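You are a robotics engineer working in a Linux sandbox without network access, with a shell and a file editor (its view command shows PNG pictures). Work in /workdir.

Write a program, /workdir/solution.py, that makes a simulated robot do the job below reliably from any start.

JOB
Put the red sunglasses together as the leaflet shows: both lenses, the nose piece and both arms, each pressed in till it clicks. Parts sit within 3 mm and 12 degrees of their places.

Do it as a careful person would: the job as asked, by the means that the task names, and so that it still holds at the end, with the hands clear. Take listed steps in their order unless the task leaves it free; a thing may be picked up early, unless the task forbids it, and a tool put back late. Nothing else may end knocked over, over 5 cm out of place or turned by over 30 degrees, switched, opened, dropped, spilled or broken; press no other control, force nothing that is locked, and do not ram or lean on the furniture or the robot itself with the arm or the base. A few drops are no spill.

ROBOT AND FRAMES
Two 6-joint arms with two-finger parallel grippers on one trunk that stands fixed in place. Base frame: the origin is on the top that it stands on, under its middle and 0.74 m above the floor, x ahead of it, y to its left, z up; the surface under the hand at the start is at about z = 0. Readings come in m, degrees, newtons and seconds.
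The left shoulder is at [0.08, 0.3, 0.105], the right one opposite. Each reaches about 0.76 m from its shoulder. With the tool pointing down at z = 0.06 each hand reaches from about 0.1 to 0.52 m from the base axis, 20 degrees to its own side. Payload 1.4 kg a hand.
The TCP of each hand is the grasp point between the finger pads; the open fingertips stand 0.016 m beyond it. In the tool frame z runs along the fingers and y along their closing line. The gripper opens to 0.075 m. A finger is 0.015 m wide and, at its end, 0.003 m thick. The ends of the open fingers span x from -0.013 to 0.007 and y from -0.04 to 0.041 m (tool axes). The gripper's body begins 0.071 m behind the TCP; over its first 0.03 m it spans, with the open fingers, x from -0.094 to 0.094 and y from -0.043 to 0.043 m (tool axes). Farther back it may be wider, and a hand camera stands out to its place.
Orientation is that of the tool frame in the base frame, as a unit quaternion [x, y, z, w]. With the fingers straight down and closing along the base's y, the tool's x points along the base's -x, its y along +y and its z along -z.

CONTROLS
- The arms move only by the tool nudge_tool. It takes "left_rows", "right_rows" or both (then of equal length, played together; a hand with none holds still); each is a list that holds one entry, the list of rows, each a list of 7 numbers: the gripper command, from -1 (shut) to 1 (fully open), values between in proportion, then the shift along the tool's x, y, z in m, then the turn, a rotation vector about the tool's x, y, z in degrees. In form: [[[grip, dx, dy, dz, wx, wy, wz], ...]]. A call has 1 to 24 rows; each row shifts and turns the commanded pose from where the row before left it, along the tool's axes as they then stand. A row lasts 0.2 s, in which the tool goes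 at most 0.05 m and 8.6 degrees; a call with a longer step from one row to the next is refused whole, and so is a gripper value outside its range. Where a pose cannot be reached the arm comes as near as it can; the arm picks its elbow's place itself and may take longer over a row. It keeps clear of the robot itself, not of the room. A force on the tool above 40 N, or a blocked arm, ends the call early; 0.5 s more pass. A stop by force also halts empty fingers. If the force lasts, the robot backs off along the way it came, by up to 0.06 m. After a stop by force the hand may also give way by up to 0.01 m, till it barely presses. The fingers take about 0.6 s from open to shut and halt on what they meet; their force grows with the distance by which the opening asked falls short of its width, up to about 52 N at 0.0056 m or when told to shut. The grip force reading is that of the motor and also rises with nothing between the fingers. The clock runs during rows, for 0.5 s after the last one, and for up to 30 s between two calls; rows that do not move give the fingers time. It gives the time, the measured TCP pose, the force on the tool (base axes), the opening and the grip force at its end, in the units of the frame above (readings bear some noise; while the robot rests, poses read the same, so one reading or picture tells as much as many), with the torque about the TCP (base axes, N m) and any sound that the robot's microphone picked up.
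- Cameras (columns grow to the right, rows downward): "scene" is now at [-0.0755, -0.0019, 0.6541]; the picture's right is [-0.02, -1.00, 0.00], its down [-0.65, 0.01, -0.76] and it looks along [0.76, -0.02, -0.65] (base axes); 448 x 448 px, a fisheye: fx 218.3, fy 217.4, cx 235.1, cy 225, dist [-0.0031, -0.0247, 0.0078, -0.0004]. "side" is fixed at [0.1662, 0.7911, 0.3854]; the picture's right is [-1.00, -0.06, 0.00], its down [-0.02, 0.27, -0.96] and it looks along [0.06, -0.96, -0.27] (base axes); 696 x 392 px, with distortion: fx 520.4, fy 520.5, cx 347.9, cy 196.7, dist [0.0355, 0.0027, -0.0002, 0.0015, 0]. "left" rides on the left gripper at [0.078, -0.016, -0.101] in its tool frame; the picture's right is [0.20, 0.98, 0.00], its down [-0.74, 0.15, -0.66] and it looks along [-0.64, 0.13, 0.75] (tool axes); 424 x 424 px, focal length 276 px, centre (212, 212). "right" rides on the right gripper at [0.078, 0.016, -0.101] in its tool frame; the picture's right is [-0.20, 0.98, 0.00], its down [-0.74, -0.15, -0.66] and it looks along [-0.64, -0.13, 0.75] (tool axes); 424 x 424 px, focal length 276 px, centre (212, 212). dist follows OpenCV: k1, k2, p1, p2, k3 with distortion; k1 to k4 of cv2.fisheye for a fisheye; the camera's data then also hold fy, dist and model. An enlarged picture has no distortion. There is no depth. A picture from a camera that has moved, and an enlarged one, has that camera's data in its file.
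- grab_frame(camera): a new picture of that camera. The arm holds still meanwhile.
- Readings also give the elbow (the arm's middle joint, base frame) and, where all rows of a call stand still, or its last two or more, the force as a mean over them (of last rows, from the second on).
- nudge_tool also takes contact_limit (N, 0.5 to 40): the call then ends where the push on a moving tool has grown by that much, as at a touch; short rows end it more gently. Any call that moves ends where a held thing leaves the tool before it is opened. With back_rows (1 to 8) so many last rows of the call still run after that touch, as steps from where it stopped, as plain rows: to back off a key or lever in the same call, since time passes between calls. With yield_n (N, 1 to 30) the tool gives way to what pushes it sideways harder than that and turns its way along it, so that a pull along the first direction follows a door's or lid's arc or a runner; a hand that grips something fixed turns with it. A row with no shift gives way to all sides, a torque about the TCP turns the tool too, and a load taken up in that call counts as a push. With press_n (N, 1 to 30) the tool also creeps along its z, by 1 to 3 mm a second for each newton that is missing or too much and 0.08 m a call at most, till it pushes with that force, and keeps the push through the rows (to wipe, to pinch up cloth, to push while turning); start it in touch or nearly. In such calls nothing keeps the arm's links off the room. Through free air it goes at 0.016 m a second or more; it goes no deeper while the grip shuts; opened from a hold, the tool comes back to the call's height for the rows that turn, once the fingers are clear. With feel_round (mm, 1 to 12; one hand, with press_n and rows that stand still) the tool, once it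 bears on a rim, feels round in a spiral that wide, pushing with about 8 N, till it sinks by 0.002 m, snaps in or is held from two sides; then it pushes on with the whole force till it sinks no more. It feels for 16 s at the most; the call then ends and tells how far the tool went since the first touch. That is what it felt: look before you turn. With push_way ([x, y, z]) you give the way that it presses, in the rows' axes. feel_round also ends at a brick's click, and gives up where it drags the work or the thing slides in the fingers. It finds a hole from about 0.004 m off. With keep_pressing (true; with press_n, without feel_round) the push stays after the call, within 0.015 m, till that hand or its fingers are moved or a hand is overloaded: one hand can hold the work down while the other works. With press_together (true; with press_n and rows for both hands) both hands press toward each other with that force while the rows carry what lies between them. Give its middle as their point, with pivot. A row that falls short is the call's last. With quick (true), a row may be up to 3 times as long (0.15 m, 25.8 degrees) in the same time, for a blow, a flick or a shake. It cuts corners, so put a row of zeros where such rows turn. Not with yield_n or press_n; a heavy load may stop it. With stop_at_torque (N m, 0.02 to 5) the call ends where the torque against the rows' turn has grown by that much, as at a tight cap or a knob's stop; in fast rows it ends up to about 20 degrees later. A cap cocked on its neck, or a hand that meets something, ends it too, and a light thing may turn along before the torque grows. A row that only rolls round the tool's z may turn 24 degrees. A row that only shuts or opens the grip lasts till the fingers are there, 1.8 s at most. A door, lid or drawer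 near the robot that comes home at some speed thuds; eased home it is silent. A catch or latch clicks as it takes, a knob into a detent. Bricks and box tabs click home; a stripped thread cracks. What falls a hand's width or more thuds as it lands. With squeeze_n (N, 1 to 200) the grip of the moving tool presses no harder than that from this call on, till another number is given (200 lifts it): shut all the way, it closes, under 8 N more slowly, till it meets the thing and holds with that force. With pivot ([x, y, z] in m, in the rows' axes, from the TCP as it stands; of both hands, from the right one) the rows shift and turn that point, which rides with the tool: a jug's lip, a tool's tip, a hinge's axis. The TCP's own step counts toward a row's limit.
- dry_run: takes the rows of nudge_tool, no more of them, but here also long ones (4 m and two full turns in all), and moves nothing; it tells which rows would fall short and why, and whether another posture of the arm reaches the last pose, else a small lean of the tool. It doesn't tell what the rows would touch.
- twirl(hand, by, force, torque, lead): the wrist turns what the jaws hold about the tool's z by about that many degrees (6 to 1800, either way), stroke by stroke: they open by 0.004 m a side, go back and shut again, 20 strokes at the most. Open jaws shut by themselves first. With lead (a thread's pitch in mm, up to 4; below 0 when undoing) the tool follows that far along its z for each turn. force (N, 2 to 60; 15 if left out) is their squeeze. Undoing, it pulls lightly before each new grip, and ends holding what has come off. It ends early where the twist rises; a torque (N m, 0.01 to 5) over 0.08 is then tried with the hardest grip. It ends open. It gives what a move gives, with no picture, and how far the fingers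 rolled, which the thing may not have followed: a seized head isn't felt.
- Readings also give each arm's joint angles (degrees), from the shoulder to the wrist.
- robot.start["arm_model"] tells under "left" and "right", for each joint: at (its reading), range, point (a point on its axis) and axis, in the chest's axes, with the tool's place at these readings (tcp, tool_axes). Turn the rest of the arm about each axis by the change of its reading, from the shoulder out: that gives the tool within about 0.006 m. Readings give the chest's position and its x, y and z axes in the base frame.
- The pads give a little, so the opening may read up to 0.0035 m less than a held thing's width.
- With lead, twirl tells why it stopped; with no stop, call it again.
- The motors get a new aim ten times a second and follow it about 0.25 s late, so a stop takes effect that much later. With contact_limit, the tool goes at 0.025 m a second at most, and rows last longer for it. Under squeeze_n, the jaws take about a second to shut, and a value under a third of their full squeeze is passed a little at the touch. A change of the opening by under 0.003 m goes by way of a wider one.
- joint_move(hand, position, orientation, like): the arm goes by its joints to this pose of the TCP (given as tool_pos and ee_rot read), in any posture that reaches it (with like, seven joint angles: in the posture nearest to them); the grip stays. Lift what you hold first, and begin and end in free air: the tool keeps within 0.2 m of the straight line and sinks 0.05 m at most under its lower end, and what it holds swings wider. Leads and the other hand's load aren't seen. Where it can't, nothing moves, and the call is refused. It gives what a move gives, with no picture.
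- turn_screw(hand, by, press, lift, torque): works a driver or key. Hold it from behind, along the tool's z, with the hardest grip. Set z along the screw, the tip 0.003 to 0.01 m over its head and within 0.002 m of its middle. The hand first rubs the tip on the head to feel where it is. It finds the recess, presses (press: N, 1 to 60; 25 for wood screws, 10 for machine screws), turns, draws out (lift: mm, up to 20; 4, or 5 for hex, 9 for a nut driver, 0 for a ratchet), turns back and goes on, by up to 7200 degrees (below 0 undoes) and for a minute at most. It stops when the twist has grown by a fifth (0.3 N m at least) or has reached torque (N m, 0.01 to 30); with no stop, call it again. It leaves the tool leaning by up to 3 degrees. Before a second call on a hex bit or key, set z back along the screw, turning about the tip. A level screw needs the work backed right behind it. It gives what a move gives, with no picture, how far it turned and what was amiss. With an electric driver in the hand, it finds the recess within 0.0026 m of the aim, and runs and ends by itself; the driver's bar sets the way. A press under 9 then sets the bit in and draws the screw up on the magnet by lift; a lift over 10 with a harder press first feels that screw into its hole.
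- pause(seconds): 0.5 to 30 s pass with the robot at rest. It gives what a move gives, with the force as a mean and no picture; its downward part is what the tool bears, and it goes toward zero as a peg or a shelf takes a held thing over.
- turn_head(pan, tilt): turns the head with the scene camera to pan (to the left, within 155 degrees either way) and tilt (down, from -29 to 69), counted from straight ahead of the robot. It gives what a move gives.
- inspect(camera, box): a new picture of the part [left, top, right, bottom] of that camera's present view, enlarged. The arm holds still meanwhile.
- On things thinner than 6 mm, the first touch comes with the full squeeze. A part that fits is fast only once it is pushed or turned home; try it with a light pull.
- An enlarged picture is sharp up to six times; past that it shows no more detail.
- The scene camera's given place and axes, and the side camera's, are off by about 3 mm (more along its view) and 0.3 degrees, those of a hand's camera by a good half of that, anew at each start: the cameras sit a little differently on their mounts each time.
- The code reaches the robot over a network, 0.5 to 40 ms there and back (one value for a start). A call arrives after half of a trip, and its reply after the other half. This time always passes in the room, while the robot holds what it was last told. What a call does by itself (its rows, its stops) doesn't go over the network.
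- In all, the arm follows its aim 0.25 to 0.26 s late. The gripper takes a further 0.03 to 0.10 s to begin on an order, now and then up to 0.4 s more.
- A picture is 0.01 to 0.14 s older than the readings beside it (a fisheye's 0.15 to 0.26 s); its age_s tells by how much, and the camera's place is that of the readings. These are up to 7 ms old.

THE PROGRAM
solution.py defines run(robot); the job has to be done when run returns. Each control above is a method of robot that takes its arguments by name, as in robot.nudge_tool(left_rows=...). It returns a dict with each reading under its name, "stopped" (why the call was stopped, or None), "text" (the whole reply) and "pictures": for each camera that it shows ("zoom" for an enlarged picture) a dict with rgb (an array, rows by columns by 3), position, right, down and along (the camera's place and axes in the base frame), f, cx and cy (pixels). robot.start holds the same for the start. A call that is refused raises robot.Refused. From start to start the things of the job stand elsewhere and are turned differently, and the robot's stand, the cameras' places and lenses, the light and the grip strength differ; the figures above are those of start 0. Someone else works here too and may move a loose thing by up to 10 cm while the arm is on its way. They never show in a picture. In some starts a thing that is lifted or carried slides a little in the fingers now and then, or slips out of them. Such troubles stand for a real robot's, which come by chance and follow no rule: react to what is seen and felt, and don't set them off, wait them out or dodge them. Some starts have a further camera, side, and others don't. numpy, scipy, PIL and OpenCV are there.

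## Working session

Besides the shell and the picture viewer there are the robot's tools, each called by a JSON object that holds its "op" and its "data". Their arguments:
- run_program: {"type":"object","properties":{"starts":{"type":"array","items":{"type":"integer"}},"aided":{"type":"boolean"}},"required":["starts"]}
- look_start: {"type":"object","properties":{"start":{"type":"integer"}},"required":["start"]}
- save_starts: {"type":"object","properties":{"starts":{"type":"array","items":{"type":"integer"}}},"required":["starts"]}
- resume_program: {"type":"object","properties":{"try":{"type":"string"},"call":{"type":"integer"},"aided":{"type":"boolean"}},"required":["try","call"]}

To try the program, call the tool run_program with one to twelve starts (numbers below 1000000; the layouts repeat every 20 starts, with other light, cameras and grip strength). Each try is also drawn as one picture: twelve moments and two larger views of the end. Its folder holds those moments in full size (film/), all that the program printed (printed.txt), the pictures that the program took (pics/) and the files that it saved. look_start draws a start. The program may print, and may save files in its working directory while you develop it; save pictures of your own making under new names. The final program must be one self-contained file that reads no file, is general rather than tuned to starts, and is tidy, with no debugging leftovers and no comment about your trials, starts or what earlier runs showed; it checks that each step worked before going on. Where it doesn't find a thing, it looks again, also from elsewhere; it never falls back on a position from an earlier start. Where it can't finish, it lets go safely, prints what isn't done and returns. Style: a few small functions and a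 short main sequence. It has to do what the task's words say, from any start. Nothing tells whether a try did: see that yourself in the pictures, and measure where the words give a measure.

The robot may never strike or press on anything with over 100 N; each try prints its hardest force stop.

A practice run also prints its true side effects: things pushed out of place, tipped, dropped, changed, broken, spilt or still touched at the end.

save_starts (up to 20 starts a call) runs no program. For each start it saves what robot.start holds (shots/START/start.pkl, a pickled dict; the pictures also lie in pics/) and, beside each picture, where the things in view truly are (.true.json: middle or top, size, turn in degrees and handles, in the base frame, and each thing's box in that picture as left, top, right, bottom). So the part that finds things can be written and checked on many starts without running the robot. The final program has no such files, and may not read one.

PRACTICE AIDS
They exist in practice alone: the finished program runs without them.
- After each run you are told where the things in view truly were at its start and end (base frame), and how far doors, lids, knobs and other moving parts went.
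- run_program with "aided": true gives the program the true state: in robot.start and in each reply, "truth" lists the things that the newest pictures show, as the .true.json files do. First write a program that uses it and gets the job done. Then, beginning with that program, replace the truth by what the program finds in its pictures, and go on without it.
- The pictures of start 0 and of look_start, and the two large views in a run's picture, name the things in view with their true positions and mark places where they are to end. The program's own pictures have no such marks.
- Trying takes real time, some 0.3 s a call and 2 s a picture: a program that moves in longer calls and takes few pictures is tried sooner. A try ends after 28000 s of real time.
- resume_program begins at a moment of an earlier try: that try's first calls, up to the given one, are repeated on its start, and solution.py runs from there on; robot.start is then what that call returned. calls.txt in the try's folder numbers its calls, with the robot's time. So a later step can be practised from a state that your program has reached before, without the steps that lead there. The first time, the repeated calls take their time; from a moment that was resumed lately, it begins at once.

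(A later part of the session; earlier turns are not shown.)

```bash
cd /workdir; cat src/a_head.py src/b_shapes.py src/c_sight.py
```

```text
"""Assemble the sunglasses: both lenses, the nose piece, then both arms.

Poses are 4 x 4 matrices in the base frame, in metres. Parts are located by fitting their outlines to
pictures; a hand's reading is corrected by what its own camera shows.
"""
import itertools
from collections import namedtuple

import cv2
import numpy as np
from numpy.linalg import inv, norm
from scipy.ndimage import map_coordinates
from scipy.sparse.csgraph import dijkstra
from scipy.spatial import ConvexHull
from scipy.spatial.transform import Rotation

MM = 0.001
BOARD_TOP = 8 * MM


class Trouble(Exception):
    """A step did not come out as intended."""


# ---------------------------------------------------------------- poses

def pose(position=(0, 0, 0), rotation=np.eye(3)):
    m = np.eye(4)
    m[:3, :3], m[:3, 3] = rotation, position
    return m


def shift(x=0.0, y=0.0, z=0.0):
    """A translation, given in millimetres."""
    return pose(np.array([x, y, z]) * MM)


def turn(axes, *degrees):
    return pose(rotation=Rotation.from_euler(axes, degrees if degrees[1:] else degrees[0], degrees=True).as_matrix())


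def twist(step):
    return pose(step[:3], Rotation.from_rotvec(step[3:]).as_matrix())


def offset(a, b):
    """The shift and rotation vector that lead from pose a to pose b, in the axes of a."""
    m = inv(a) @ b
    return np.r_[m[:3, 3], Rotation.from_matrix(m[:3, :3]).as_rotvec()]


def apart(a, b):
    """Distance in millimetres and angle in degrees between two poses."""
    step = offset(a, b)
    return norm(step[:3]) / MM, np.degrees(norm(step[3:]))


def between(a, b, mm, degrees):
    """Evenly spaced poses from a (left out) to b."""
    distance, angle = apart(a, b)
    count = int(max(distance / mm, angle / degrees)) + 1
    step = offset(a, b)
    return [a @ twist(step * (i + 1) / count) for i in range(count)]


def place(m, points):
    return points @ m[:3, :3].T + m[:3, 3]


def heading(m):
    return np.degrees(np.arctan2(m[1, 0], m[0, 0]))


DOWN = turn('y', 180)


# ---------------------------------------------------------------- shapes (given in millimetres)

def oval(a, b, power=2, count=24):
    angle = np.arange(count) * 2 * np.pi / count
    c, s = np.cos(angle), np.sin(angle)
    return np.c_[a * c, b * s] / (abs(c) ** power + abs(s) ** power)[:, None] ** (1 / power)


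def oblong(x0, x1, y0, y1, radius=0.4):
    angle = np.radians([0, 45, 90])
    corner = np.c_[abs(x1 - x0) / 2 + radius * (np.cos(angle) - 1), abs(y1 - y0) / 2 + radius * (np.sin(angle) - 1)]
    return np.r_[corner, (corner * [-1, 1])[::-1], -corner, (corner * [1, -1])[::-1]] + [(x0 + x1) / 2, (y0 + y1) / 2]


def solid(sections, at=np.eye(4), hollow=False):
    """A closed surface through the (outline, height) sections, as a grid of points."""
    grid = np.array([np.c_[outline, np.full(len(outline), z)] for outline, z in sections]) * MM
    if hollow:
        return place(at, np.r_[grid, grid[:1]])
    caps = np.broadcast_to(grid.mean(1, keepdims=True), grid.shape)
    return place(at, np.r_[caps[:1], grid, caps[-1:]])


def corners(shape):
    return np.concatenate([grid.reshape(-1, 3) for grid in shape])


def moved(shape, m):
    return [place(m, grid) for grid in shape]


def frame_shape():
    """Lying on its front, the brow toward +x."""
    rim = [(0.85, 0), (0, 0.85), (0, 5), (0.85, 5.85), (2.6, 5.85), (3.7, 4), (3.7, 1.5), (6.7, 1.5), (6.7, 0)]
    socket = [(oblong(-7.5 + d, 7.5 - d, -5.15 + d, 5.15 - d, 1.9), z) for d, z in ((0, 0), (0, 14.5), (0.5, 15))]
    shape = [solid([(oblong(2.65, 13.15, -9, 9), z) for z in (0, 5.85)]),
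             solid([(oval(r, r, count=12), z) for r, z in ((2.1, 5), (2.1, 11.5), (1.4, 12.5))], shift(8))]
    for side in (-1, 1):
        shape.append(solid([(oval(24 - d, 30 - d, 3, 48), z) for d, z in rim], shift(y=34.4 * side), hollow=True))
        shape.append(solid(socket, shift(7.9, 68.3 * side)))
    return shape


def nose_shape():
    """Standing on its hole, the wings toward -x."""
    head = solid([(oval(r, r), z) for r, z in ((5.35, 0), (6.17, 0.7), (6.17, 13.15), (5.35, 14))])
    wing = [(oblong(-20.1 + d, -d, -1.8 + d, 1.8 - d), z) for d, z in ((0.3, 0.4), (0, 0.8), (0, 12.5), (0.3, 12.9))]
    return [head] + [solid(wing, shift(-1, 4.65 * side) @ turn('z', -6.7 * side)) for side in (-1, 1)]


def finger_shape(width, whole=False):
    """Both fingers in the tool frame, at this opening in millimetres."""
    sections = [(-32.4, 6.5, 0.8, 7.85, -14), (-20.1, 6.2, 0, 5.45, 0), (-8, 7, 0, 2.2, 14.8), (-7, 5.8, 0, 1.9, 16)]
    sections = [(-90, 8, 1, 24, -60), (-65, 8, 1, 22, -45)] * whole + sections
    half = width / 2 + 0.6
    return [solid([(oblong(x0, x1, side * (half + y0), side * (half + y1)), z) for x0, x1, y0, y1, z in sections])
            for side in (-1, 1)]


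def lens_shape():
    return [solid([(oval(19.5, 25.5, 3, 48), z) for z in (3.2, 3.6)])]


def temple_shape(foot=0, top=136):
    """An arm standing on its tenon, the tip bent toward -x: the stretch between two heights."""
    sections = np.array([(0, 0, 3.5, 1.4), (0.5, 0, 3.87, 1.8), (10.1, 0, 3.87, 1.8), (10.11, 0, 6.4, 2.5), (10.5, 0, 6.67, 2.83),
                         (46, 0, 5.16, 2.85), (85, 0, 3.9, 2.85), (107, -3.5, 4, 2.85), (136, -17.7, 3.5, 2.85)])
    heights = np.unique(np.clip(sections[:, 0], foot, top))
    middle, wide, thick = (np.interp(heights, sections[:, 0], column) for column in sections.T[1:])
    return [solid([(oblong(x - a, x + a, -b, b, 0.5), z) for z, x, a, b in zip(heights, middle, wide, thick)])]


def block_shape():
    return [solid([(oblong(-20, 20, -14, 14, 2.5), z) for z in (0, 30)])]


# ---------------------------------------------------------------- fitting shapes to pictures

def warmth(rgb):
    return (rgb[..., 0] - rgb[..., 1]) / (rgb[..., 0] + rgb[..., 1] + 10)


def redness(rgb):
    return np.clip(warmth(rgb), -0.15, 0.4) / 0.35


def woodiness(rgb):
    return np.clip(warmth(rgb), -0.15, 0.1) / 0.2


def brownness(rgb):
    return -np.minimum(abs(warmth(rgb) - 0.06), 0.2) / 0.13


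def blueness(rgb):
    return np.clip((rgb[..., 2] + 3) / (rgb[..., :2].max(-1) + 3) - 0.75, -0.05, 0.3) / 0.2


def greyness(rgb):
    """Bluer than the board and the table, or colourless and in shade."""
    shade = np.clip(np.log(np.percentile(rgb[..., 1], 70) / (rgb[..., 1] + 1)) - 0.2, 0, 0.5) / 0.6
    return np.minimum(blueness(rgb) + shade * np.clip((0.11 - abs(warmth(rgb))) / 0.06, 0, 1), 1.3)


def darkness(rgb):
    return -rgb[..., 1] / 60


def is_green(rgb, by):
    return rgb[..., 1] > by * rgb[..., ::2].max(-1)


def colour_gain(picture, fallback):
    """Channel gains that undo the colour cast, judged by the green board if enough of it shows."""
    rgb = picture['rgb'][::3, ::3].astype(np.float32)
    board = rgb[is_green(rgb, 1.08)]
    return fallback if board.size < 0.15 * rgb.size else [0.75, 1, 0.73] / np.median(board / board[:, 1:2], axis=0)


def camera_pose(picture):
    axes = Rotation.from_matrix(np.c_[picture['right'], picture['down'], picture['along']])
    return pose(picture['position'], axes.as_matrix())


class View:
    """A picture and the pose that it was taken from."""

    def __init__(self, picture, camera=None, gain=1):
        self.picture, self.gain = picture, gain
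        self.rgb = cv2.GaussianBlur((picture['rgb'] * gain).astype(np.float32), (0, 0), 0.8)
        self.camera = camera_pose(picture) if camera is None else camera
        self.f, self.centre = picture['f'], np.array([picture['cx'], picture['cy']]) - 0.5
        self.size = np.array(self.rgb.shape[1::-1])
        self.hidden = np.zeros(self.rgb.shape[:2], bool)

    def crop(self, point, radius):
        """The part of the view within so many millimetres of a point."""
        half = radius * self.scale(pose(point))
        (u0, v0), (u1, v1) = np.clip(self.pixels(point) + [[-half], [half]], [[0, 0], [8, 8]], self.size - [[8], [0]]).astype(int)
        picture = dict(self.picture, rgb=self.picture['rgb'][v0:v1, u0:u1], cx=self.picture['cx'] - u0, cy=self.picture['cy'] - v0)
        part = View(picture, self.camera, self.gain)
        part.hidden = self.hidden[v0:v1, u0:u1]
        return part

    def pixels(self, points):
        local = (points - self.camera[:3, 3]) @ self.camera[:3, :3]
        flat = local[..., :2] / np.maximum(local[..., 2:], MM)
        if self.picture.get('model') == 'fisheye':
            radius = norm(flat, axis=-1, keepdims=True) + 1e-9
            angle = np.arctan(radius)
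            flat = flat / radius * angle * np.polyval([*self.picture['dist'][::-1], 1], angle ** 2)
        return flat * self.f + self.centre

    def on_level(self, pixels, z):
        """The points at height z that an undistorted picture shows at these pixels."""
        rays = np.insert((pixels - self.centre) / self.f, 2, 1, axis=-1) @ self.camera[:3, :3].T
        return self.camera[:3, 3] + rays * (z - self.camera[2, 3]) / rays[..., 2:]

    def scale(self, m):
        """Pixels per millimetre at this pose."""
        return self.f * MM / ((m[:3, 3] - self.camera[:3, 3]) @ self.camera[:3, 2])

    def draw(self, shape, m):
        """The shape's mask, and the pairs of model points where its surface turns out of sight."""
        mask, folds = np.zeros(self.hidden.shape, np.uint8), []
        for grid in shape:
            here = self.pixels(place(m, grid))
            beside = np.roll(here, -1, 1)
            a, b = beside[1:] - here[:-1], here[1:] - beside[:-1]
            front = a[..., 0] * b[..., 1] < a[..., 1] * b[..., 0]
            quads = np.stack([here[:-1], beside[:-1], beside[1:], here[1:]], 2)[front]
            for quad in np.round(np.clip(quads, -1e4, 1e4) * 16).astype(np.int32):
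                cv2.fillConvexPoly(mask, quad, 1, shift=4)
            for axis, ends in enumerate((np.roll(grid, -1, 1)[:-1], grid[1:])):
                fold = front != np.roll(front, 1, axis)
                folds.append(np.stack([grid[:-1][fold], ends[fold]], 1))
        return mask, np.concatenate(folds)

    def hide(self, shape, m, margin=0.7):
        """Ignore what this shape covers, with a margin in millimetres."""
        size = 2 * int(margin * self.scale(m) + 1.5) + 1
        self.hidden |= cv2.dilate(self.draw(shape, m)[0], np.ones((size, size))) > 0

    def hide_hull(self, points):
        mask = np.zeros(self.hidden.shape, np.uint8)
        cv2.fillConvexPoly(mask, cv2.convexHull(np.clip(self.pixels(points), -1e4, 1e4).astype(np.int32)), 1)
        self.hidden |= mask > 0

    def outline(self, shape, m, spacing=2.5):
        """Model points on the visible outline, and its outward normals in the picture."""
        mask, folds = self.draw(shape, m)
        along = np.diff(self.pixels(place(m, folds)), axis=1)[:, 0]
        length = np.minimum(norm(along, axis=1), 2000)
        total = np.cumsum(length)
        marks = np.arange(spacing / 2, length.sum(), spacing)
        k = np.searchsorted(total, marks)
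        points = folds[k, 1] + (folds[k, 0] - folds[k, 1]) * ((total[k] - marks) / length[k])[:, None]
        normals = along[k, ::-1] * [1, -1] / norm(along[k], axis=1, keepdims=True)
        at = self.pixels(place(m, points))
        ahead, behind = (sample(mask, at + d * normals, 0) for d in (1.8, -1.8))
        normals[ahead > 0] *= -1
        keep = (ahead != behind) & (at > 3).all(1) & (at < self.size - 4).all(1) & ~sample(self.hidden, at, 0)
        return points[keep], normals[keep]


def sample(image, pixels, order=1):
    return map_coordinates(image, [pixels[..., 1], pixels[..., 0]], order=order, mode='nearest')


def find_edges(view, colour, at, normals, reach):
    """How far along each normal the colour ends, in pixels, and whether it clearly does."""
    steps = np.arange(-reach - 2, reach + 2.01, 0.5)
    profile = sample(colour, at[:, None] + steps[:, None] * normals[:, None])
    fall, steps = profile[:, :-6] - profile[:, 6:], steps[3:-3]
    peaks = (fall[:, 1:-1] >= fall[:, :-2]) & (fall[:, 1:-1] > fall[:, 2:])
    k = np.argmax(peaks * np.minimum(fall[:, 1:-1], 0.8) * np.exp(-(steps[1:-1] / reach) ** 2), 1)
    rows = np.arange(len(at))
    a, b, c = (fall[rows, k + i] for i in range(3))
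    distance = steps[k + 1] + np.clip(0.25 * (a - c) / np.minimum(a - 2 * b + c, -1e-6), -0.5, 0.5)
    return distance, peaks[rows, k] & (b > 0.2) & ~sample(view.hidden, at + distance[:, None] * normals, 0)


def fit(shape, tint, guess, views, doubt, reaches=(3, 2, 1.2, 0.7, 0.4, 0.4), start=None):
    """Refine a pose by the outline. doubt: how far the guess may be off along and about its axes (mm, degrees).

    Returns the pose and the share of the outline that the pictures bear out."""
    m, colours = guess if start is None else start, [tint(view.rgb) for view in views]
    stiffness = 1 / (np.array(doubt) * ([MM] * 3 + [np.pi / 180] * 3)) ** 2
    for reach in reaches:
        matches = []
        for view, colour in zip(views, colours):
            points, normals = view.outline(shape, m)
            at, pixels = view.pixels(place(m, points)), max(2.5, reach * view.scale(m))
            distance, found = find_edges(view, colour, at, normals, pixels)
            matches.append((view, points, normals, at + distance[:, None] * normals, found, pixels))
        for _ in range(3):
            lhs, rhs, agree = np.diag(stiffness), -stiffness * offset(guess, m), []
            for view, points, normals, edges, found, pixels in matches:
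                gaps = [((view.pixels(place(m @ twist(step), points)) - edges) * normals).sum(1)
                        for step in np.eye(7, 6, -1) * 1e-5]
                slope = (np.array(gaps[1:]) - gaps[0]) / 1e-5
                weight = found / (1 + (gaps[0] / (pixels / 4)) ** 2) / pixels ** 2
                lhs, rhs = lhs + slope * weight @ slope.T, rhs - slope * weight @ gaps[0]
                agree.append(found & (abs(gaps[0]) < 0.5 * pixels))
            m = m @ twist(np.linalg.solve(lhs, rhs))
    agree = np.concatenate(agree)
    return m, agree.sum() / max(len(agree), 40)


def slide(shape, tint, guesses, view, reach):
    """Move each guess across the view, by up to reach millimetres, to where its outline best meets the colour's edges.

    Returns the poses, the most convincing first."""
    scale = view.scale(guesses[0])
    blur, span = max(1.0, 0.6 * scale), int(reach * scale) + 1
    slopes = np.stack(np.gradient(cv2.GaussianBlur(tint(view.rgb), (0, 0), blur))[::-1], -1) * ~view.hidden[..., None] * blur
    slopes = np.pad(slopes / np.hypot(norm(slopes, axis=-1, keepdims=True), 0.15), ((span,), (span,), (0,)))
    steps = np.moveaxis(np.mgrid[-span:span + 1, -span:span + 1][::-1], 0, -1)
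    results = []
    for guess in guesses:
        points, normals = view.outline(shape, guess, 4)
        votes = -0.02 * (len(points) + 1) * (norm(steps, axis=-1) / span) ** 2
        for (u, v), normal in zip(np.round(view.pixels(place(guess, points))).astype(int), normals.astype(np.float32)):
            votes -= slopes[v:v + 2 * span + 1, u:u + 2 * span + 1] @ normal
        step = steps.reshape(-1, 2)[votes.argmax()] / scale * MM
        results.append((votes.max() / (len(points) + 10), pose(view.camera[:3, :2] @ step) @ guess))
    return [m for _, m in sorted(results, key=lambda result: -result[0])]
```

```bash
cd /workdir; cat src/d_kin.py src/e_hand.py src/f_route.py
```

```text
# ---------------------------------------------------------------- the robot's build

WRIST = shift(43.3, 0, 166.7)
UPPER_ARM, FOREARM, ELBOW_BEND, WRIST_LINK = 264.0, 252.2, 13.76, 73.8
LOWEST, HIGHEST = np.array([-140, -80, 8, -85, -80, -115]), np.array([140, 112, 165, 86, 80, 115])


def links(side, q):
    """Poses of the shoulder, the elbow, the wrist and the tool at these joint angles."""
    shoulder = shift(60, 300 * side, 105) @ turn('z', q[0]) @ shift(20)
    elbow = shoulder @ turn('y', q[1]) @ shift(z=UPPER_ARM)
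    wrist = elbow @ turn('y', q[2] - ELBOW_BEND) @ shift(z=FOREARM) @ turn('y', q[3] + ELBOW_BEND) @ shift(z=WRIST_LINK)
    return shoulder, elbow, wrist, wrist @ turn('XZ', -q[4], -q[5]) @ WRIST


def joints(side, tool):
    """The joint angles that put the tool at this pose."""
    x, y, z = (tool @ inv(WRIST))[:3, 3] / MM - [60, 300 * side, 105]
    swing = np.degrees(np.arctan2(y, x))
    pitch, lean, roll = Rotation.from_matrix((turn('z', -swing) @ tool @ DOWN)[:3, :3]).as_euler('YXZ', degrees=True)
    out = np.hypot(x, y) - 20 + WRIST_LINK * np.sin(np.radians(pitch))
    up = z + WRIST_LINK * np.cos(np.radians(pitch))
    bend = np.arccos(np.clip((out ** 2 + up ** 2 - UPPER_ARM ** 2 - FOREARM ** 2) / (2 * UPPER_ARM * FOREARM), -1, 1))
    lift = np.degrees(np.arctan2(out, up) - np.arctan2(FOREARM * np.sin(bend), UPPER_ARM + FOREARM * np.cos(bend)))
    bend = np.degrees(bend) + ELBOW_BEND * (bend > 0)
    return np.array([swing, lift, bend, 180 + pitch - lift - bend, lean, roll])


def hull(points):
    """A convex body: its corner points and its bounding planes."""
    body = ConvexHull(points)
    return points[body.vertices], np.unique(np.round(body.equations, 4), axis=0)


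def brick(x0, x1, y0, y1, z0, z1):
    return np.array(list(itertools.product((x0, x1), (y0, y1), (z0, z1)))) * MM


def hand_bodies(side, width):
    """Convex bodies round the fingers, the rail, the motor and the camera, in the tool frame."""
    bodies, half = [], width / 2
    for s in (-1, 1):
        levels = [brick(x0, 8, s * half, s * (half + thick), z, z)
                  for x0, thick, z in ((-8, 3, 16), (-33, 9, -14), (-66, 23, -45), (-92, 25, -52), (-92, 25, -75))]
        bodies += [np.concatenate(levels[i:i + 2]) for i in range(4)]
    motor = corners([solid([(oval(31, 31, count=12), z) for z in (-190, -80)], shift(-43))])
    camera = brick(68, 102, -17 * side - 17, -17 * side + 17, -126, -88)
    stalk = brick(-20, 80, -17 * side - 7, 7 * side, -125, -106)
    return bodies + [brick(-94, 10, -44, 44, -105, -58), motor, camera, stalk]


def covered(points, spacing=10):
    """Points all over the convex body round these, about so many millimetres apart."""
    weights = np.array([(a, b, 16 - a - b) for a in range(17) for b in range(17 - a)]) / 16
    return thinned((weights @ points[ConvexHull(points).simplices]).reshape(-1, 3), spacing)


def thinned(points, spacing):
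    return points[np.unique(np.round(points / MM / spacing), axis=0, return_index=True)[1]]


def rod(a, b, radius, step=8):
    """Balls (x, y, z, radius) along a line; radius and step in millimetres."""
    count = int(norm(np.subtract(b, a)) / MM / step) + 2
    return np.c_[np.linspace(a, b, count), np.full(count, radius * MM)]


def balls_on(points, m, radius=1.0):
    return np.c_[place(m, points), np.full(len(points), radius * MM)]


class Room:
    """What a hand must keep clear of: balls round the things, and the surface underneath."""

    def __init__(self, side, width, balls, floor, load=None):
        self.side, self.balls, self.floor = side, balls, floor
        bodies = [hull(points) for points in hand_bodies(side, width) + ([] if load is None else [load])]
        self.points = np.concatenate([points for points, _ in bodies])
        self.planes = np.concatenate([planes for _, planes in bodies])
        self.firsts = np.cumsum([0] + [len(planes) for _, planes in bodies[:-1]])

    def gap(self, tool):
        """The distance from the hand to the nearest thing, in millimetres."""
        near = self.balls[norm(self.balls[:, :3] - tool[:3, 3], axis=1) < 0.25]
        depths = place(inv(tool), near[:, :3]) @ self.planes[:, :3].T + self.planes[:, 3]
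        gaps = np.maximum.reduceat(depths, self.firsts, axis=1) - near[:, 3:]
        return gaps.min(initial=0.1) / MM

    def height(self, tool):
        points = place(tool, self.points)
        return (points[:, 2] - self.floor(points)).min() / MM

    def free(self, tool):
        return min(self.gap(tool), self.height(tool))


class Hand:
    """One arm. Its true pose is the reading corrected by joint offsets, which its camera keeps up to date."""

    def __init__(self, robot, name):
        self.robot, self.name, self.side = robot, name, 1 if name == 'left' else -1
        self.reply, self.grip, self.offsets, self.heard = robot.start, 1.0, np.zeros(6), ''
        self.picture, self.gain = robot.start['pictures'][name], 1
        self.mount = inv(self.reading) @ camera_pose(self.picture)

    @property
    def reading(self):
        rotation = Rotation.from_quat(self.reply[self.name + '_ee_rot']).as_matrix()
        return pose(self.reply[self.name + '_tool_pos'], rotation)

    @property
    def pose(self):
        return links(self.side, joints(self.side, self.reading) + self.offsets)[3]

    @property
    def width(self):
        return self.reply[self.name + '_width'] / MM

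    def is_at(self, tool):
        self.offsets = joints(self.side, tool) - joints(self.side, self.reading)

    def reaches(self, tool, spare=0.0):
        q = joints(self.side, tool) - self.offsets
        if (q < LOWEST + spare).any() or (q > HIGHEST - spare).any():
            return False
        shoulder, elbow, _, _ = links(self.side, q)
        own_arm = np.r_[rod(shoulder[:3, 3], elbow[:3, 3], 0, 20), rod(shoulder[:3, 3] * [0.75, 1, 0], shoulder[:3, 3], 0, 20)]
        ends = place(tool, np.array([[85, -17 * self.side, -107], [0, 0, 0], [-70, 0, -70], [-10, 0, -70]]) * MM)
        return (norm(own_arm[:, None, :3] - ends, axis=2) > np.array([62, 60, 85, 85]) * MM).all()

    def rows(self, path):
        """The rows that lead from the present reading through these true poses."""
        aims = [self.reading] + [links(self.side, joints(self.side, tool) - self.offsets)[3] for tool in path]
        steps = [offset(a, b) for a, b in zip(aims, aims[1:])]
        return [[self.grip, *step[:3].tolist(), *np.degrees(step[3:]).tolist()] for step in steps]

    def play(self, rows, **options):
        for i in range(0, len(rows), 24):
            self.reply = self.robot.nudge_tool(**{self.name + '_rows': [rows[i:i + 24]]}, **options)
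            self.heard += ' '.join(line for line in self.reply['text'].splitlines() if line.startswith('heard'))
            if self.reply['stopped']:
                return False
        return True

    def move(self, goal, mm=20, **options):
        """Go straight to a pose, by this many millimetres a row."""
        return self.play(self.rows(between(self.pose, goal, mm, 7)), **options)

    def settle(self, goal, mm=20, within=0.6):
        for _ in range(4):
            if not self.move(goal, mm):
                raise Trouble(f'the {self.name} hand was stopped')
            distance, angle = apart(self.pose, goal)
            if distance < within and angle < 1:
                return
        if distance > 4:
            raise Trouble(f'the {self.name} hand fell short')

    def jaws(self, width, **options):
        """Open or shut to a width in millimetres."""
        self.grip = float(np.clip(width / 37.5 - 1, -1, 1))
        self.play([[self.grip, 0, 0, 0, 0, 0, 0]] * 3, **options)

    def look(self, points, margin=5):
        """A view from this hand's camera, enlarged round the points, with the hand itself masked out."""
        camera = self.pose @ self.mount
        picture = enlarge(self.robot, self.name, View(self.picture, camera), points, margin)
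        self.gain = colour_gain(picture, self.gain)
        view = View(picture, camera, self.gain)
        self.mask_in(view, own=True)
        return view

    def limbs(self):
        """Rows of balls along the upper arm, the forearm and the wrist."""
        shoulder, elbow, wrist, _ = (m[:3, 3] for m in links(self.side, joints(self.side, self.pose)))
        bend = wrist - WRIST_LINK * MM * self.pose[:3, 2]
        return [rod(shoulder * [0.75, 1, 0], shoulder, 55, 20), rod(shoulder, elbow, 45, 20), rod(elbow, bend, 45, 20), rod(bend, wrist, 60, 20)]

    def balls(self):
        skin = np.concatenate([covered(points) for points in hand_bodies(self.side, self.width)])
        return np.concatenate([balls_on(skin, self.pose, 6), *self.limbs()])

    def mask_in(self, view, own=False, arm=False):
        view.hide(finger_shape(self.width, whole=True), self.pose)
        bodies = hand_bodies(self.side, self.width)
        for points in [bodies[3], *bodies[7:9 if own else None]]:
            view.hide_hull(place(self.pose, points))
        for balls in self.limbs() if arm else []:
            view.hide_hull(np.concatenate([ball[:3] + np.r_[np.eye(3), -np.eye(3)] * ball[3] for ball in balls]))

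    def find_mount(self):
        """The camera sits a little off its nominal place: measure that by the open fingertips."""
        fingers = finger_shape(self.width)
        view = self.look(place(self.pose, corners(fingers)))
        view.hidden[:] = False
        seen, _ = fit(fingers, darkness, self.pose, [view], (5, 5, 5, 0.01, 0.01, 0.01), (4, 3, 2, 1, 0.7, 0.7))
        self.mount = inv(seen) @ view.camera


def enlarge(robot, name, view, points, margin):
    """An enlarged picture of what lies round the points in a camera's whole view; margin in millimetres."""
    at = view.pixels(points)
    low, high = np.clip([at.min(0), at.max(0)], 0, view.size)
    distance = norm(points.mean(0) - view.camera[:3, 3])
    half = np.clip((high - low).max() / 2 + margin * MM / distance * view.f, view.size.max() / 12, view.size.min() / 2)
    middle = np.clip((low + high) / 2, half, view.size - half)
    box = [int(round(value)) for value in (*(middle - half), *(middle + half))]
    return robot.inspect(camera=name, box=box)['pictures']['zoom']


def plan_route(hand, goal, room, margin=14):
    """Poses to pass through on straight lines that stay in reach and clear of everything."""
    start = hand.pose
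    ends = [(end, room.gap(end), room.height(end)) for end in (start, goal)]

    def allowed(tool):
        away = [0.3 * apart(end, tool)[0] - 1.5 for end, _, _ in ends]
        gap = min(margin, *(end[1] + more for end, more in zip(ends, away)))
        height = min(margin, *(end[2] + more for end, more in zip(ends, away)))
        return room.gap(tool) > gap and room.height(tool) > height and (hand.reaches(tool) or away[0] < 3)

    def is_open(a, b):
        return all(allowed(tool) for tool in between(a, b, 9, 4)[::-1])

    if is_open(start, goal):
        return [goal]
    nodes, known, chance = [start, goal], {}, np.random.default_rng(0)
    first, last = joints(hand.side, start), joints(hand.side, goal)
    nodes += [tool for tool in (shift(z=up) @ end for end in (start, goal) for up in (30, 60)) if allowed(tool)]
    for spread in (0.7, 1.0, 1.5, 2.0):
        for _ in range(120):
            q = first + (last - first) * chance.uniform(-0.1, 1.1) + spread * chance.normal(0, [12, 14, 14, 16, 4, 25])
            tool = links(hand.side, q)[3]
            if tool[2, 3] < 0.28 and tool[0, 3] < 0.47 and hand.reaches(tool, 2) and allowed(tool):
                nodes.append(tool)
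        marks = np.array([place(tool, np.eye(4, 3) * 0.1).ravel() for tool in nodes])
        cost = norm(marks[:, None] - marks, axis=2) + 0.05
        for _ in range(150):
            for edge in (edge for edge, fine in known.items() if not fine):
                cost[edge] = 0
            before = dijkstra(cost, indices=0, return_predecessors=True)[1]
            path = [1]
            while before[path[0]] >= 0:
                path.insert(0, before[path[0]])
            if path[0] != 0:
                break
            for edge in zip(path, path[1:]):
                if edge not in known:
                    known[edge] = is_open(nodes[edge[0]], nodes[edge[1]])
                if not known[edge]:
                    break
            else:
                return [nodes[i] for i in path[1:]]
    raise Trouble(f'no clear way for the {hand.name} hand')


def travel(hand, goal, room):
    for tool in plan_route(hand, goal, room):
        hand.settle(tool, 25, within=4)
```

```bash
cd /workdir; cat src/g_things.py src/h_survey.py src/i_bench.py; cat dbg.py exp.py
```

```text
# ---------------------------------------------------------------- the things of the job

def filled(shape, spacing=4):
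    """Points all over a shape's surface, about so many millimetres apart."""
    points = []
    for grid in shape:
        count = int(norm(np.diff(grid, axis=0), axis=2).max() / MM / spacing * 2) + 2
        rings = np.linspace(grid[:-1], grid[1:], count).reshape(-1, *grid.shape[1:])
        count = int(norm(grid - np.roll(grid, 1, 1), axis=2).max() / MM / spacing * 2) + 2
        points.append(np.linspace(rings, np.roll(rings, 1, 1), count).reshape(-1, 3))
    return thinned(np.concatenate(points), spacing)


class Kind:
    """How a sort of thing looks, and in which attitudes it can lie on a level surface."""

    def __init__(self, name, shape, tint, attitudes=(np.eye(4),), yaws=range(0, 360, 15)):
        self.name, self.shape, self.tint, self.yaws = name, shape, tint, yaws
        self.points = filled(shape)
        self.middle = (self.points.min(0) + self.points.max(0)) / 2
        self.radius = norm(self.points - self.middle, axis=1).max() / MM
        self.rests = [pose(-place(m, self.middle) * [1, 1, 0] - place(m, self.points).min(0) * [0, 0, 1]) @ m for m in attitudes]


class Thing:
    def __init__(self, kind, at):
        self.kind, self.pose = kind, at

    @property
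    def middle(self):
        return place(self.pose, self.kind.middle)

    @property
    def balls(self):
        return balls_on(self.kind.points, self.pose)


FRAME = Kind('frame', frame_shape(), redness)
BLOCK = Kind('block', block_shape(), woodiness, yaws=range(0, 180, 15))
STAND = Kind('stand', [solid([(oval(15, 15), z) for z in (-14, -1)])], darkness)
LENS = Kind('lens', lens_shape(), brownness, yaws=range(0, 180, 15))
NOSE = Kind('nose piece', nose_shape(), greyness, [np.eye(4), turn('x', 180), turn('y', -90)] + [turn('zx', a * 6.7, a * 90) for a in (1, -1)])
TEMPLE = Kind('arm', temple_shape(), redness, [turn('x', 90), turn('x', -90)], range(0, 360, 6))
STAND_HEIGHT, BLOCK_FLOOR, BLOCK_DEPTH = 14, 4, 26

Seat = namedtuple('Seat', 'name kind pose')
SEATS = [Seat('left lens', LENS, shift(0, 34.4, 1.5)), Seat('right lens', LENS, shift(0, -34.4, 1.5)),
         Seat('nose piece', NOSE, shift(8, 0, 5.85)),
         Seat('left arm', TEMPLE, shift(7.9, 68.3, 4.9)), Seat('right arm', TEMPLE, shift(7.9, -68.3, 4.9))]


# ---------------------------------------------------------------- finding things

def overview(robot):
    """The work area as one large view from the head, pieced together from enlarged pictures."""
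    whole = View(robot.grab_frame(camera='scene')['pictures']['scene'])
    camera = pose(whole.camera[:3, 3]) @ turn('xzy', 180, -90, -30)
    picture = dict(rgb=np.zeros((720, 1300, 3), np.uint8), f=1000, cx=650, cy=360)
    ground = View(picture, camera).on_level(np.moveaxis(np.mgrid[:720, :1300][::-1], 0, -1), 0)
    best = np.zeros((720, 1300))
    for x, y in itertools.product((140, 370), (260, 0, -260)):
        tile = View(enlarge(robot, 'scene', whole, place(shift(x, y), brick(-130, 130, -145, 145, 0, 0)), 0))
        at = tile.pixels(ground).astype(np.float32)
        inside = np.minimum(at, tile.size - 1 - at).min(2)
        picture['rgb'][inside > best] = cv2.remap(tile.picture['rgb'], at, None, cv2.INTER_LINEAR)[inside > best]
        best = np.maximum(best, inside)
    view = View(picture, camera, colour_gain(picture, 1))
    view.hidden = best < 2
    return view


def find_board(view):
    """The board's pose, with x away from the robot, and half its length and width."""
    outlines, _ = cv2.findContours((is_green(view.rgb, 1.2) & ~view.hidden).astype(np.uint8), cv2.RETR_EXTERNAL, cv2.CHAIN_APPROX_NONE)
    if not outlines:
        raise Trouble('the board is not to be seen')
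    edge = view.on_level(max(outlines, key=cv2.contourArea)[:, 0], BOARD_TOP)
    middle, _, angle = cv2.minAreaRect((edge[:, :2] / MM).astype(np.float32))
    board = shift(*middle, BOARD_TOP / MM) @ turn('z', (angle + 45) % 90 - 45)
    return board, abs(place(inv(board), edge)[:, :2]).max(0)


def blobs(view, kind, level):
    """The middles of the patches of about this kind's size that stand out by its colour."""
    size = int(2.4 * min(kind.radius, 35) * view.scale(pose(view.on_level(view.size / 2, level))))
    colour = (blueness if kind is NOSE else kind.tint)(view.rgb).astype(np.float32)
    patches = (cv2.morphologyEx(colour, cv2.MORPH_TOPHAT, np.ones((size, size))) > 0.6) & ~view.hidden
    _, _, sizes, middles = cv2.connectedComponentsWithStats(cv2.morphologyEx(patches.astype(np.uint8), cv2.MORPH_OPEN, np.ones((3, 3))))
    spots = view.on_level(middles[1:], level)
    return [spot for spot, area in zip(spots, sizes[1:, cv2.CC_STAT_AREA])
            if view.scale(pose(spot)) > 0 and 0.06 < area / (kind.radius * view.scale(pose(spot))) ** 2 < 4]


def recognise(view, kind, spot, level, lean=0.5):
    """The pose in which a thing of this kind, lying on this level near the spot, best explains the view, and how well."""
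    view, best = view.crop(spot, 2 * kind.radius + 10), (None, 0)
    for rest in kind.rests:
        shape, height = moved(kind.shape, rest), place(rest, kind.middle)[2]

        def grounded(m):
            return pose(view.on_level(view.pixels(m[:3, 3] + [0, 0, height]), level + height) - [0, 0, height], m[:3, :3])

        guesses = [grounded(pose(spot - [0, 0, height]) @ turn('z', yaw)) for yaw in kind.yaws]
        for guess in slide(shape, kind.tint, guesses, view, 0.6 * kind.radius)[:3]:
            m, quality = fit(shape, kind.tint, grounded(guess), [view], (5, 5, 0.2, lean, lean, 10), (3, 2, 1.5, 1.5))
            if quality - 0.08 * (rest is not kind.rests[0]) > best[1]:
                best = m @ rest, quality - 0.08 * (rest is not kind.rests[0])
    return best


def standing_arm(view, block):
    """The arm that stands in this block, if there is one."""
    shape, foot = temple_shape(BLOCK_DEPTH), block.pose @ shift(z=BLOCK_FLOOR)
    view = view.crop(place(foot, TEMPLE.middle), 90)
    fits = [fit(shape, redness, foot @ turn('z', yaw), [view], (1, 1, 0.2, 3, 3, 1), (6, 4, 2, 1.5)) for yaw in (0, 180)]
    m, quality = max(fits, key=lambda result: result[1])
    print('standing', [round(f[1], 2) for f in fits])
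    return Thing(TEMPLE, m) if quality > 0.5 else None


class Bench:
    """What is known of the work area: the board, the frame, the loose parts and the places that they belong in."""

    def __init__(self, robot):
        self.robot, self.hands = robot, [Hand(robot, 'left'), Hand(robot, 'right')]
        self.board = self.half = self.frame = None
        self.fixtures, self.loose, self.seated, self.empty = [], [], [], list(SEATS)

    def things(self):
        seated = [Thing(seat.kind, self.frame.pose @ seat.pose) for seat in self.seated]
        return [self.frame] * (self.frame is not None) + seated + self.fixtures + self.loose

    def floor(self, points, margin=4):
        """The height to stay above: the board, the bare table round it, and room for unknown things farther out."""
        beyond = abs(place(inv(self.board), points)[..., :2]) - self.half
        outside = np.where((beyond[..., 1] > 0.07) | (points[..., 0] < -0.02), 0.06, 0)
        return np.where(beyond.max(-1) < margin * MM, BOARD_TOP, outside)

    def furniture(self):
        """Balls round the head's post and the leaflet, which leans away behind the board."""
        post = [balls_on(np.insert(oval(r, r, count=24), 2, z, 1) * MM, np.eye(4), 9)
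                for r, z in ((47, 10), (47, 24), (47, 38), (43, 58), (32, 76), (28, 96))]
        leaflet = np.array([(25 + 0.6 * z, y, z) for y in range(-320, 321, 20) for z in range(0, 270, 20)]) * MM
        return [*post, rod((0, 0, 0.1), (-0.15, 0, 0.45), 24), balls_on(leaflet, self.board @ pose((self.half[0], 0, 0)), 12)]

    def room(self, hand, width, skip=(), load=None, alone=False):
        balls = self.furniture() + [thing.balls for thing in self.things() if thing not in skip]
        balls += [other.balls() for other in self.hands if other is not hand and not alone]
        return Room(hand.side, width, np.concatenate(balls), self.floor, load)

    def survey(self):
        """Find everything afresh in the head's view."""
        self.robot.turn_head(pan=0, tilt=62)
        view = overview(self.robot)
        if self.board is None:
            self.board, self.half = find_board(view)
        for hand in self.hands:
            hand.mask_in(view, arm=True)
        view.hide_hull(self.furniture()[2][:, :3] * [1.25, 1.25, 1])
        view.hide_hull(self.furniture()[0][:, :3] * [1.25, 1.25, 0])
        self.loose, self.frame = [], (self.find(view, FRAME, 1) or [None])[0]
        if self.frame is None:
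            raise Trouble('the frame is not to be seen')
        if not self.fixtures:
            self.fixtures = self.find(view, BLOCK, 2)
            self.fixtures += [Thing(STAND, lens.pose) for lens in self.find(view, LENS, 2, STAND_HEIGHT, hide=False)]
        self.gather(view)

    def gather(self, view):
        """Add the loose parts that the view shows."""
        standing = [standing_arm(view, block) for block in self.fixtures if block.kind is BLOCK]
        self.loose += [arm for arm in standing if arm and not self.near(arm.middle, self.loose)][:self.missing(TEMPLE)]
        for thing in self.things():
            if thing.kind not in (STAND, FRAME):
                view.hide(thing.kind.shape, thing.pose, 1.5)
        self.loose += self.find(view, LENS, self.missing(LENS))
        self.loose += self.find(view, NOSE, self.missing(NOSE))
        view.hide(FRAME.shape, self.frame.pose, 1.5)
        self.loose += self.find(view, TEMPLE, self.missing(TEMPLE))

    def missing(self, kind):
        return sum(seat.kind is kind for seat in self.empty) - sum(thing.kind is kind for thing in self.loose)

    @staticmethod
    def near(point, things, mm=12):
        return [thing for thing in things if norm((thing.middle - point)[:2]) < mm * MM]

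    def find(self, view, kind, count, raised=0, hide=True):
        """Up to so many things of this kind, the most convincing first."""
        results, stands = [], [thing for thing in self.fixtures if thing.kind is STAND and kind is LENS]
        for spot in blobs(view, kind, BOARD_TOP + kind.rests[0][2, 3] + 8 * MM) if count > 0 else []:
            level = float(self.floor(spot, 0)) + (STAND_HEIGHT if self.near(spot, stands) else raised) * MM
            on_edge = self.floor(spot, kind.radius) != self.floor(spot, -kind.radius)
            if level < 0.05 and place(inv(self.board), spot)[0] < self.half[0] + 15 * MM:
                results.append(recognise(view, kind, spot, level, 15 if on_edge else 0.5))
        found = []
        for m, quality in sorted(results, key=lambda result: -result[1]):
            if quality > 0.5 and len(found) < count and not self.near(place(m, kind.middle), found, 20):
                found.append(Thing(kind, m))
                found[-1].quality = quality
        for thing in found if hide and kind not in (FRAME, BLOCK) else []:
            view.hide(kind.shape, thing.pose, 1.5)
        return found
from core import *
import pickle, vis
np.set_printoptions(precision=2,suppress=True,linewidth=200)
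def fmt(m):
    return f"{np.round(m[:3,3]*1000,1)} {np.round(Rotation.from_matrix(m[:3,:3]).as_euler('xyz',degrees=True),1)}"
def off(a,b):
    o=offset(a,b); return f"{np.round(o[:3]*1000,2)} {np.round(np.degrees(o[3:]),1)}"
def overlay(view,items,scale=1.5):
    im=cv2.resize(view.picture['rgb'],None,fx=scale,fy=scale,interpolation=cv2.INTER_CUBIC)
    for (shape,m),col in zip(items,[(255,255,0),(0,255,255),(255,0,255),(255,255,255)]*3):
        try: P,_=view.outline(shape,m,2)
        except IndexError: continue
        for u in (view.pixels(place(m,P))+.5)*scale-.5: im[int(round(u[1])),int(round(u[0]))]=col
    return im
def keep(name,view,items,scale=1.5):
    cv2.imwrite(name+'.png',overlay(view,items,scale)[...,::-1])
def say(h,tag=''):
    r=h.reply; extra=[l for l in r['text'].split('\n') if not l.startswith(('t:','left_','right_','chest','head','left joints','right joints'))]
    print(tag,r['t'],fmt(h.pose),'F',r[h.name+'_ft_force'],'w',round(h.width,1),r[h.name+'_gripper_force'],extra)
def truth(reply,name):
    return [pose(np.array([*t['centre'][:2],t['foot_top_z'][0]]))@turn('z',t['yaw']+90) for t in reply['truth'] if t['name']==name]
from dbg import *
FRAME=frame_shape(); LENS=lens_shape(); NOSE=nose_shape()
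def obstacles(F,skip=()):
    B=[]
    for s in (-1,1):
        A=F@shift(80,140*s)
        if ('arm',s) not in skip: B+= [rod(*place(A,np.array([[0,0,30],[0,0,100]])*MM),6),rod(*place(A,np.array([[0,0,100],[-18,0,138]])*MM),5)]
        B+=[balls_on(np.array(list(itertools.product(np.linspace(-19,19,6),np.linspace(-13,13,5),(10,20,29))))*MM,A)]
        if ('lens',s) not in skip: B+=[balls_on(corners(LENS),F@shift(-30,150*s,14))]
    if 'frame' not in skip: B+=[balls_on(corners(FRAME)[::3],F)]
    return np.concatenate(B)
floor=lambda p: BOARD_TOP
def sync(h,F,name=None,wide=False,hide=None):
    v=h.look(place(F,corners(FRAME)),25 if wide else 5)
    if hide: v.hide(*hide)
    if wide: m,q=fit(FRAME,redness,F,[v],[30,30,30,6,6,6],(6,4,3,2,1.2,.7,.4,.4),slide(FRAME,redness,F,v,35))
    else: m,q=fit(FRAME,redness,F,[v],[5,5,5,2,2,2])
    print('sync',off(F,m),round(q,2)); h.is_at(F@inv(m)@h.pose); v.camera=h.pose@h.mount
    if name: keep(name,v,[(FRAME,F)])
    return v
def see(h,shape,tint,X,doubt,name=None,reach=8):
    v=h.look(place(X,corners(shape)),reach+3)
    m,q=fit(shape,tint,X,[v],doubt,start=slide(shape,tint,X,v,reach)); print('see',off(X,m),round(q,2),fmt(m))
    if name: keep(name,v,[(shape,m)])
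    return m
ARM=temple_shape(0,85)
def two(h,o,F,shape,tint,doubt,name,reach=0):
    X=h.pose@h.held; V=[]
    for a in (h,o):
        P=place(F,corners(FRAME)); P=np.r_[P,place(X,corners(shape))[:30]]
        v=a.look(P,3)
        if a is o: h.mask_in(v)
        keepmask=v.hidden.copy(); v.hide(shape,X,1.5)
        m,q=fit(FRAME,redness,F,[v],[5,5,5,2,2,2]); print('  sync',a.name,off(F,m),round(q,2)); a.is_at(F@inv(m)@a.pose); v.camera=a.pose@a.mount
        v.hidden=keepmask
        if tint is redness: v.hide(FRAME,F,.3)
        X=h.pose@h.held; V.append(v)
    m=X
    if reach:
        for v in V+V: m=slide(shape,tint,m,v,reach)
    m,q=fit(shape,tint,X,V,doubt,(1.5,1,.7,.5,.5),start=m); print('  two',off(X,m),round(q,2)); h.held=inv(h.pose)@m
    for k,v in enumerate(V): keep(f'{name}{k}',v,[(shape,m),(FRAME,F)],2)
    return m
def store(name,*hs):
    pickle.dump([{k:v for k,v in h.__dict__.items() if k!='robot'} for h in hs],open(f'/workdir/view/{name}.pkl','wb')); print('STORED',name,hs[0].reply['t'])
def restore(name,robot):
    hs=[]
    for d in pickle.load(open(f'/workdir/view/{name}.pkl','rb')):
        h=Hand.__new__(Hand); h.__dict__.update(d); h.robot=robot; hs.append(h)
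    return hs
```

```bash
cd /workdir; cat tools/fake.py tools/surveytest.py tools/build.sh tools/mont.py; cat solution.py; ls runs | tr '\n' ' '; ls runs/012_start15 runs/008*; ls view | head -100 | tr '\n' ' '
```

```text
import sys; sys.path.insert(0,'/workdir'); sys.path.insert(0,'/workdir/tools')
from dbg import *
import glob,time
class R:
    def __init__(s,d): s.d=d; s.k=0; s.start=dict(d['start'],pictures=pickle.load(open(f"shots/{d['n']}/start.pkl",'rb'))['pictures'])
    def turn_head(s,**k): return s.start
    def grab_frame(s,camera): return {'pictures':{'scene':s.d['whole']}}
    def inspect(s,camera,box): s.k+=1; return {'pictures':{'zoom':s.d['tiles'][(s.k-1)%6]}}
def load(s):
    d=pickle.load(open(glob.glob(f'runs/01[78]_start{s}/survey.pkl')[0],'rb')); d['n']=s; return d
def sheet(ims,cols,out='view/a.png'):
    h=max(i.shape[0] for i in ims); w=max(i.shape[1] for i in ims); ims=[np.pad(i,((0,h-i.shape[0]),(0,w-i.shape[1]),(0,0))) for i in ims]
    ims+=[np.zeros_like(ims[0])]*(-len(ims)%cols)
    cv2.imwrite(out,np.vstack([np.hstack(ims[i:i+cols]) for i in range(0,len(ims),cols)])[...,::-1])
import sys; sys.path.insert(0,'/workdir/tools')
from fake import *
import io,contextlib
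names={'frame':'sunglasses frame','lens':'dark lens','nose piece':'nose piece','arm':'sunglasses arm'}
for s in map(int,sys.argv[1:]):
    d=load(s); b=Bench(R(d)); t0=time.time(); f=io.StringIO()
    with contextlib.redirect_stdout(f): b.survey()
    out=f'{s} {np.round(b.half*1000)} '; T=[t for t in d['truth'] if t['name']=='sunglasses frame'][0]; bias=b.frame.middle-T['centre']
    for t in b.things():
        if t.kind is STAND: continue
        if t.kind is BLOCK: e=place(inv(b.frame.pose),t.middle)*1000; out+=f'| B {e[0]:.0f},{e[1]:.0f} q{t.quality:.2f} '; continue
        T=min([u for u in d['truth'] if u['name']==names[t.kind.name]],key=lambda u:norm(t.middle-u['centre'])); e=(t.middle-T['centre']-bias*(t.kind is not FRAME)*[1,1,0])*1000; per=180 if t.kind is LENS else 360
        out+=f"| {t.kind.name[0]} {e[0]:.0f},{e[1]:.0f},{(heading(t.pose)-T['yaw']-90+per/2)%per-per/2:.0f}d "+(f'q{t.quality:.2f} ' if hasattr(t,'quality') else '')+(f'tilt{np.degrees(np.arccos(t.pose[2,2])):.0f} ' if t.pose[2,2]<.998 else '')
    print(out,f.getvalue().replace('np.float64','').replace('standing','').replace('\n','').replace('(','').replace(')',''),round(time.time()-t0,1))
cd /workdir; cat src/[a-z]_*.py > core.py
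import sys
from PIL import Image, ImageDraw
def mont(files, out, cols=2, scale=1.0, label=True):
    ims=[Image.open(f).convert('RGB') for f in files]
    ims=[i.resize((int(i.width*scale),int(i.height*scale)),Image.LANCZOS) for i in ims]
    w=max(i.width for i in ims); h=max(i.height for i in ims)
    rows=(len(ims)+cols-1)//cols
    M=Image.new('RGB',(w*min(cols,len(ims)),h*rows))
    for k,i in enumerate(ims):
        if label:
            ImageDraw.Draw(i).text((3,3),'/'.join(files[k].split('/')[-3:]).replace('/pics',''),fill=(255,255,0))
        M.paste(i,((k%cols)*w,(k//cols)*h))
    M.save(out)
if __name__=='__main__':
    mont(sys.argv[4:],sys.argv[1],int(sys.argv[2]),float(sys.argv[3]))
import sys; sys.path.insert(0,'/workdir')
from exp import *
def run(robot):
    robot.turn_head(pan=0,tilt=62)
    r=robot.grab_frame(camera='scene'); whole=r['pictures']['scene']; v=View(whole); T=list(r.get('truth',[])); tiles=[]
    for x in (0.14,0.37):
        for y in (0.26,0,-0.26):
            P=shift(x*1000,y*1000); p=enlarge(robot,'scene',v,place(P,brick(-130,130,-145,145,0,0)),0); tiles.append(p)
    pickle.dump(dict(whole=whole,tiles=tiles,truth=T,start={k:w for k,w in robot.start.items() if k!='pictures'}),open('survey.pkl','wb'))
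002_start0 003_start0 004_start0 005_start0 006_start0 007_start0 008_start0 009_start15 010_start15 011_start15 012_start15 013_start15 014_start15 015_start15 016_start15 017_start0 017_start1 017_start10 017_start11 017_start2 017_start3 017_start4 017_start5 017_start6 017_start7 017_start8 017_start9 018_start12 018_start13 018_start14 018_start15 018_start16 018_start17 018_start18 018_start19 runs/008_start0:
a.png
b.png
c.png
calls.txt
d.png
e.png
f0.png
f1.png
f2.png
film
film.png
g.png
h.png
i.png
j.png
pics
printed.txt
solution.py

runs/012_start15:
a.png
a0.png
a00.png
a01.png
a1.png
a10.png
a11.png
a20.png
a21.png
a30.png
a31.png
a40.png
a41.png
b.png
calls.txt
film
film.png
j.png
k.png
log.pkl
n0.png
n00.png
n01.png
n1.png
n10.png
n11.png
n20.png
n21.png
n30.png
n31.png
n40.png
n41.png
o.png
pics
printed.txt
solution.py
a.png arm.pkl b.png framefit.pkl nose.pkl 
```

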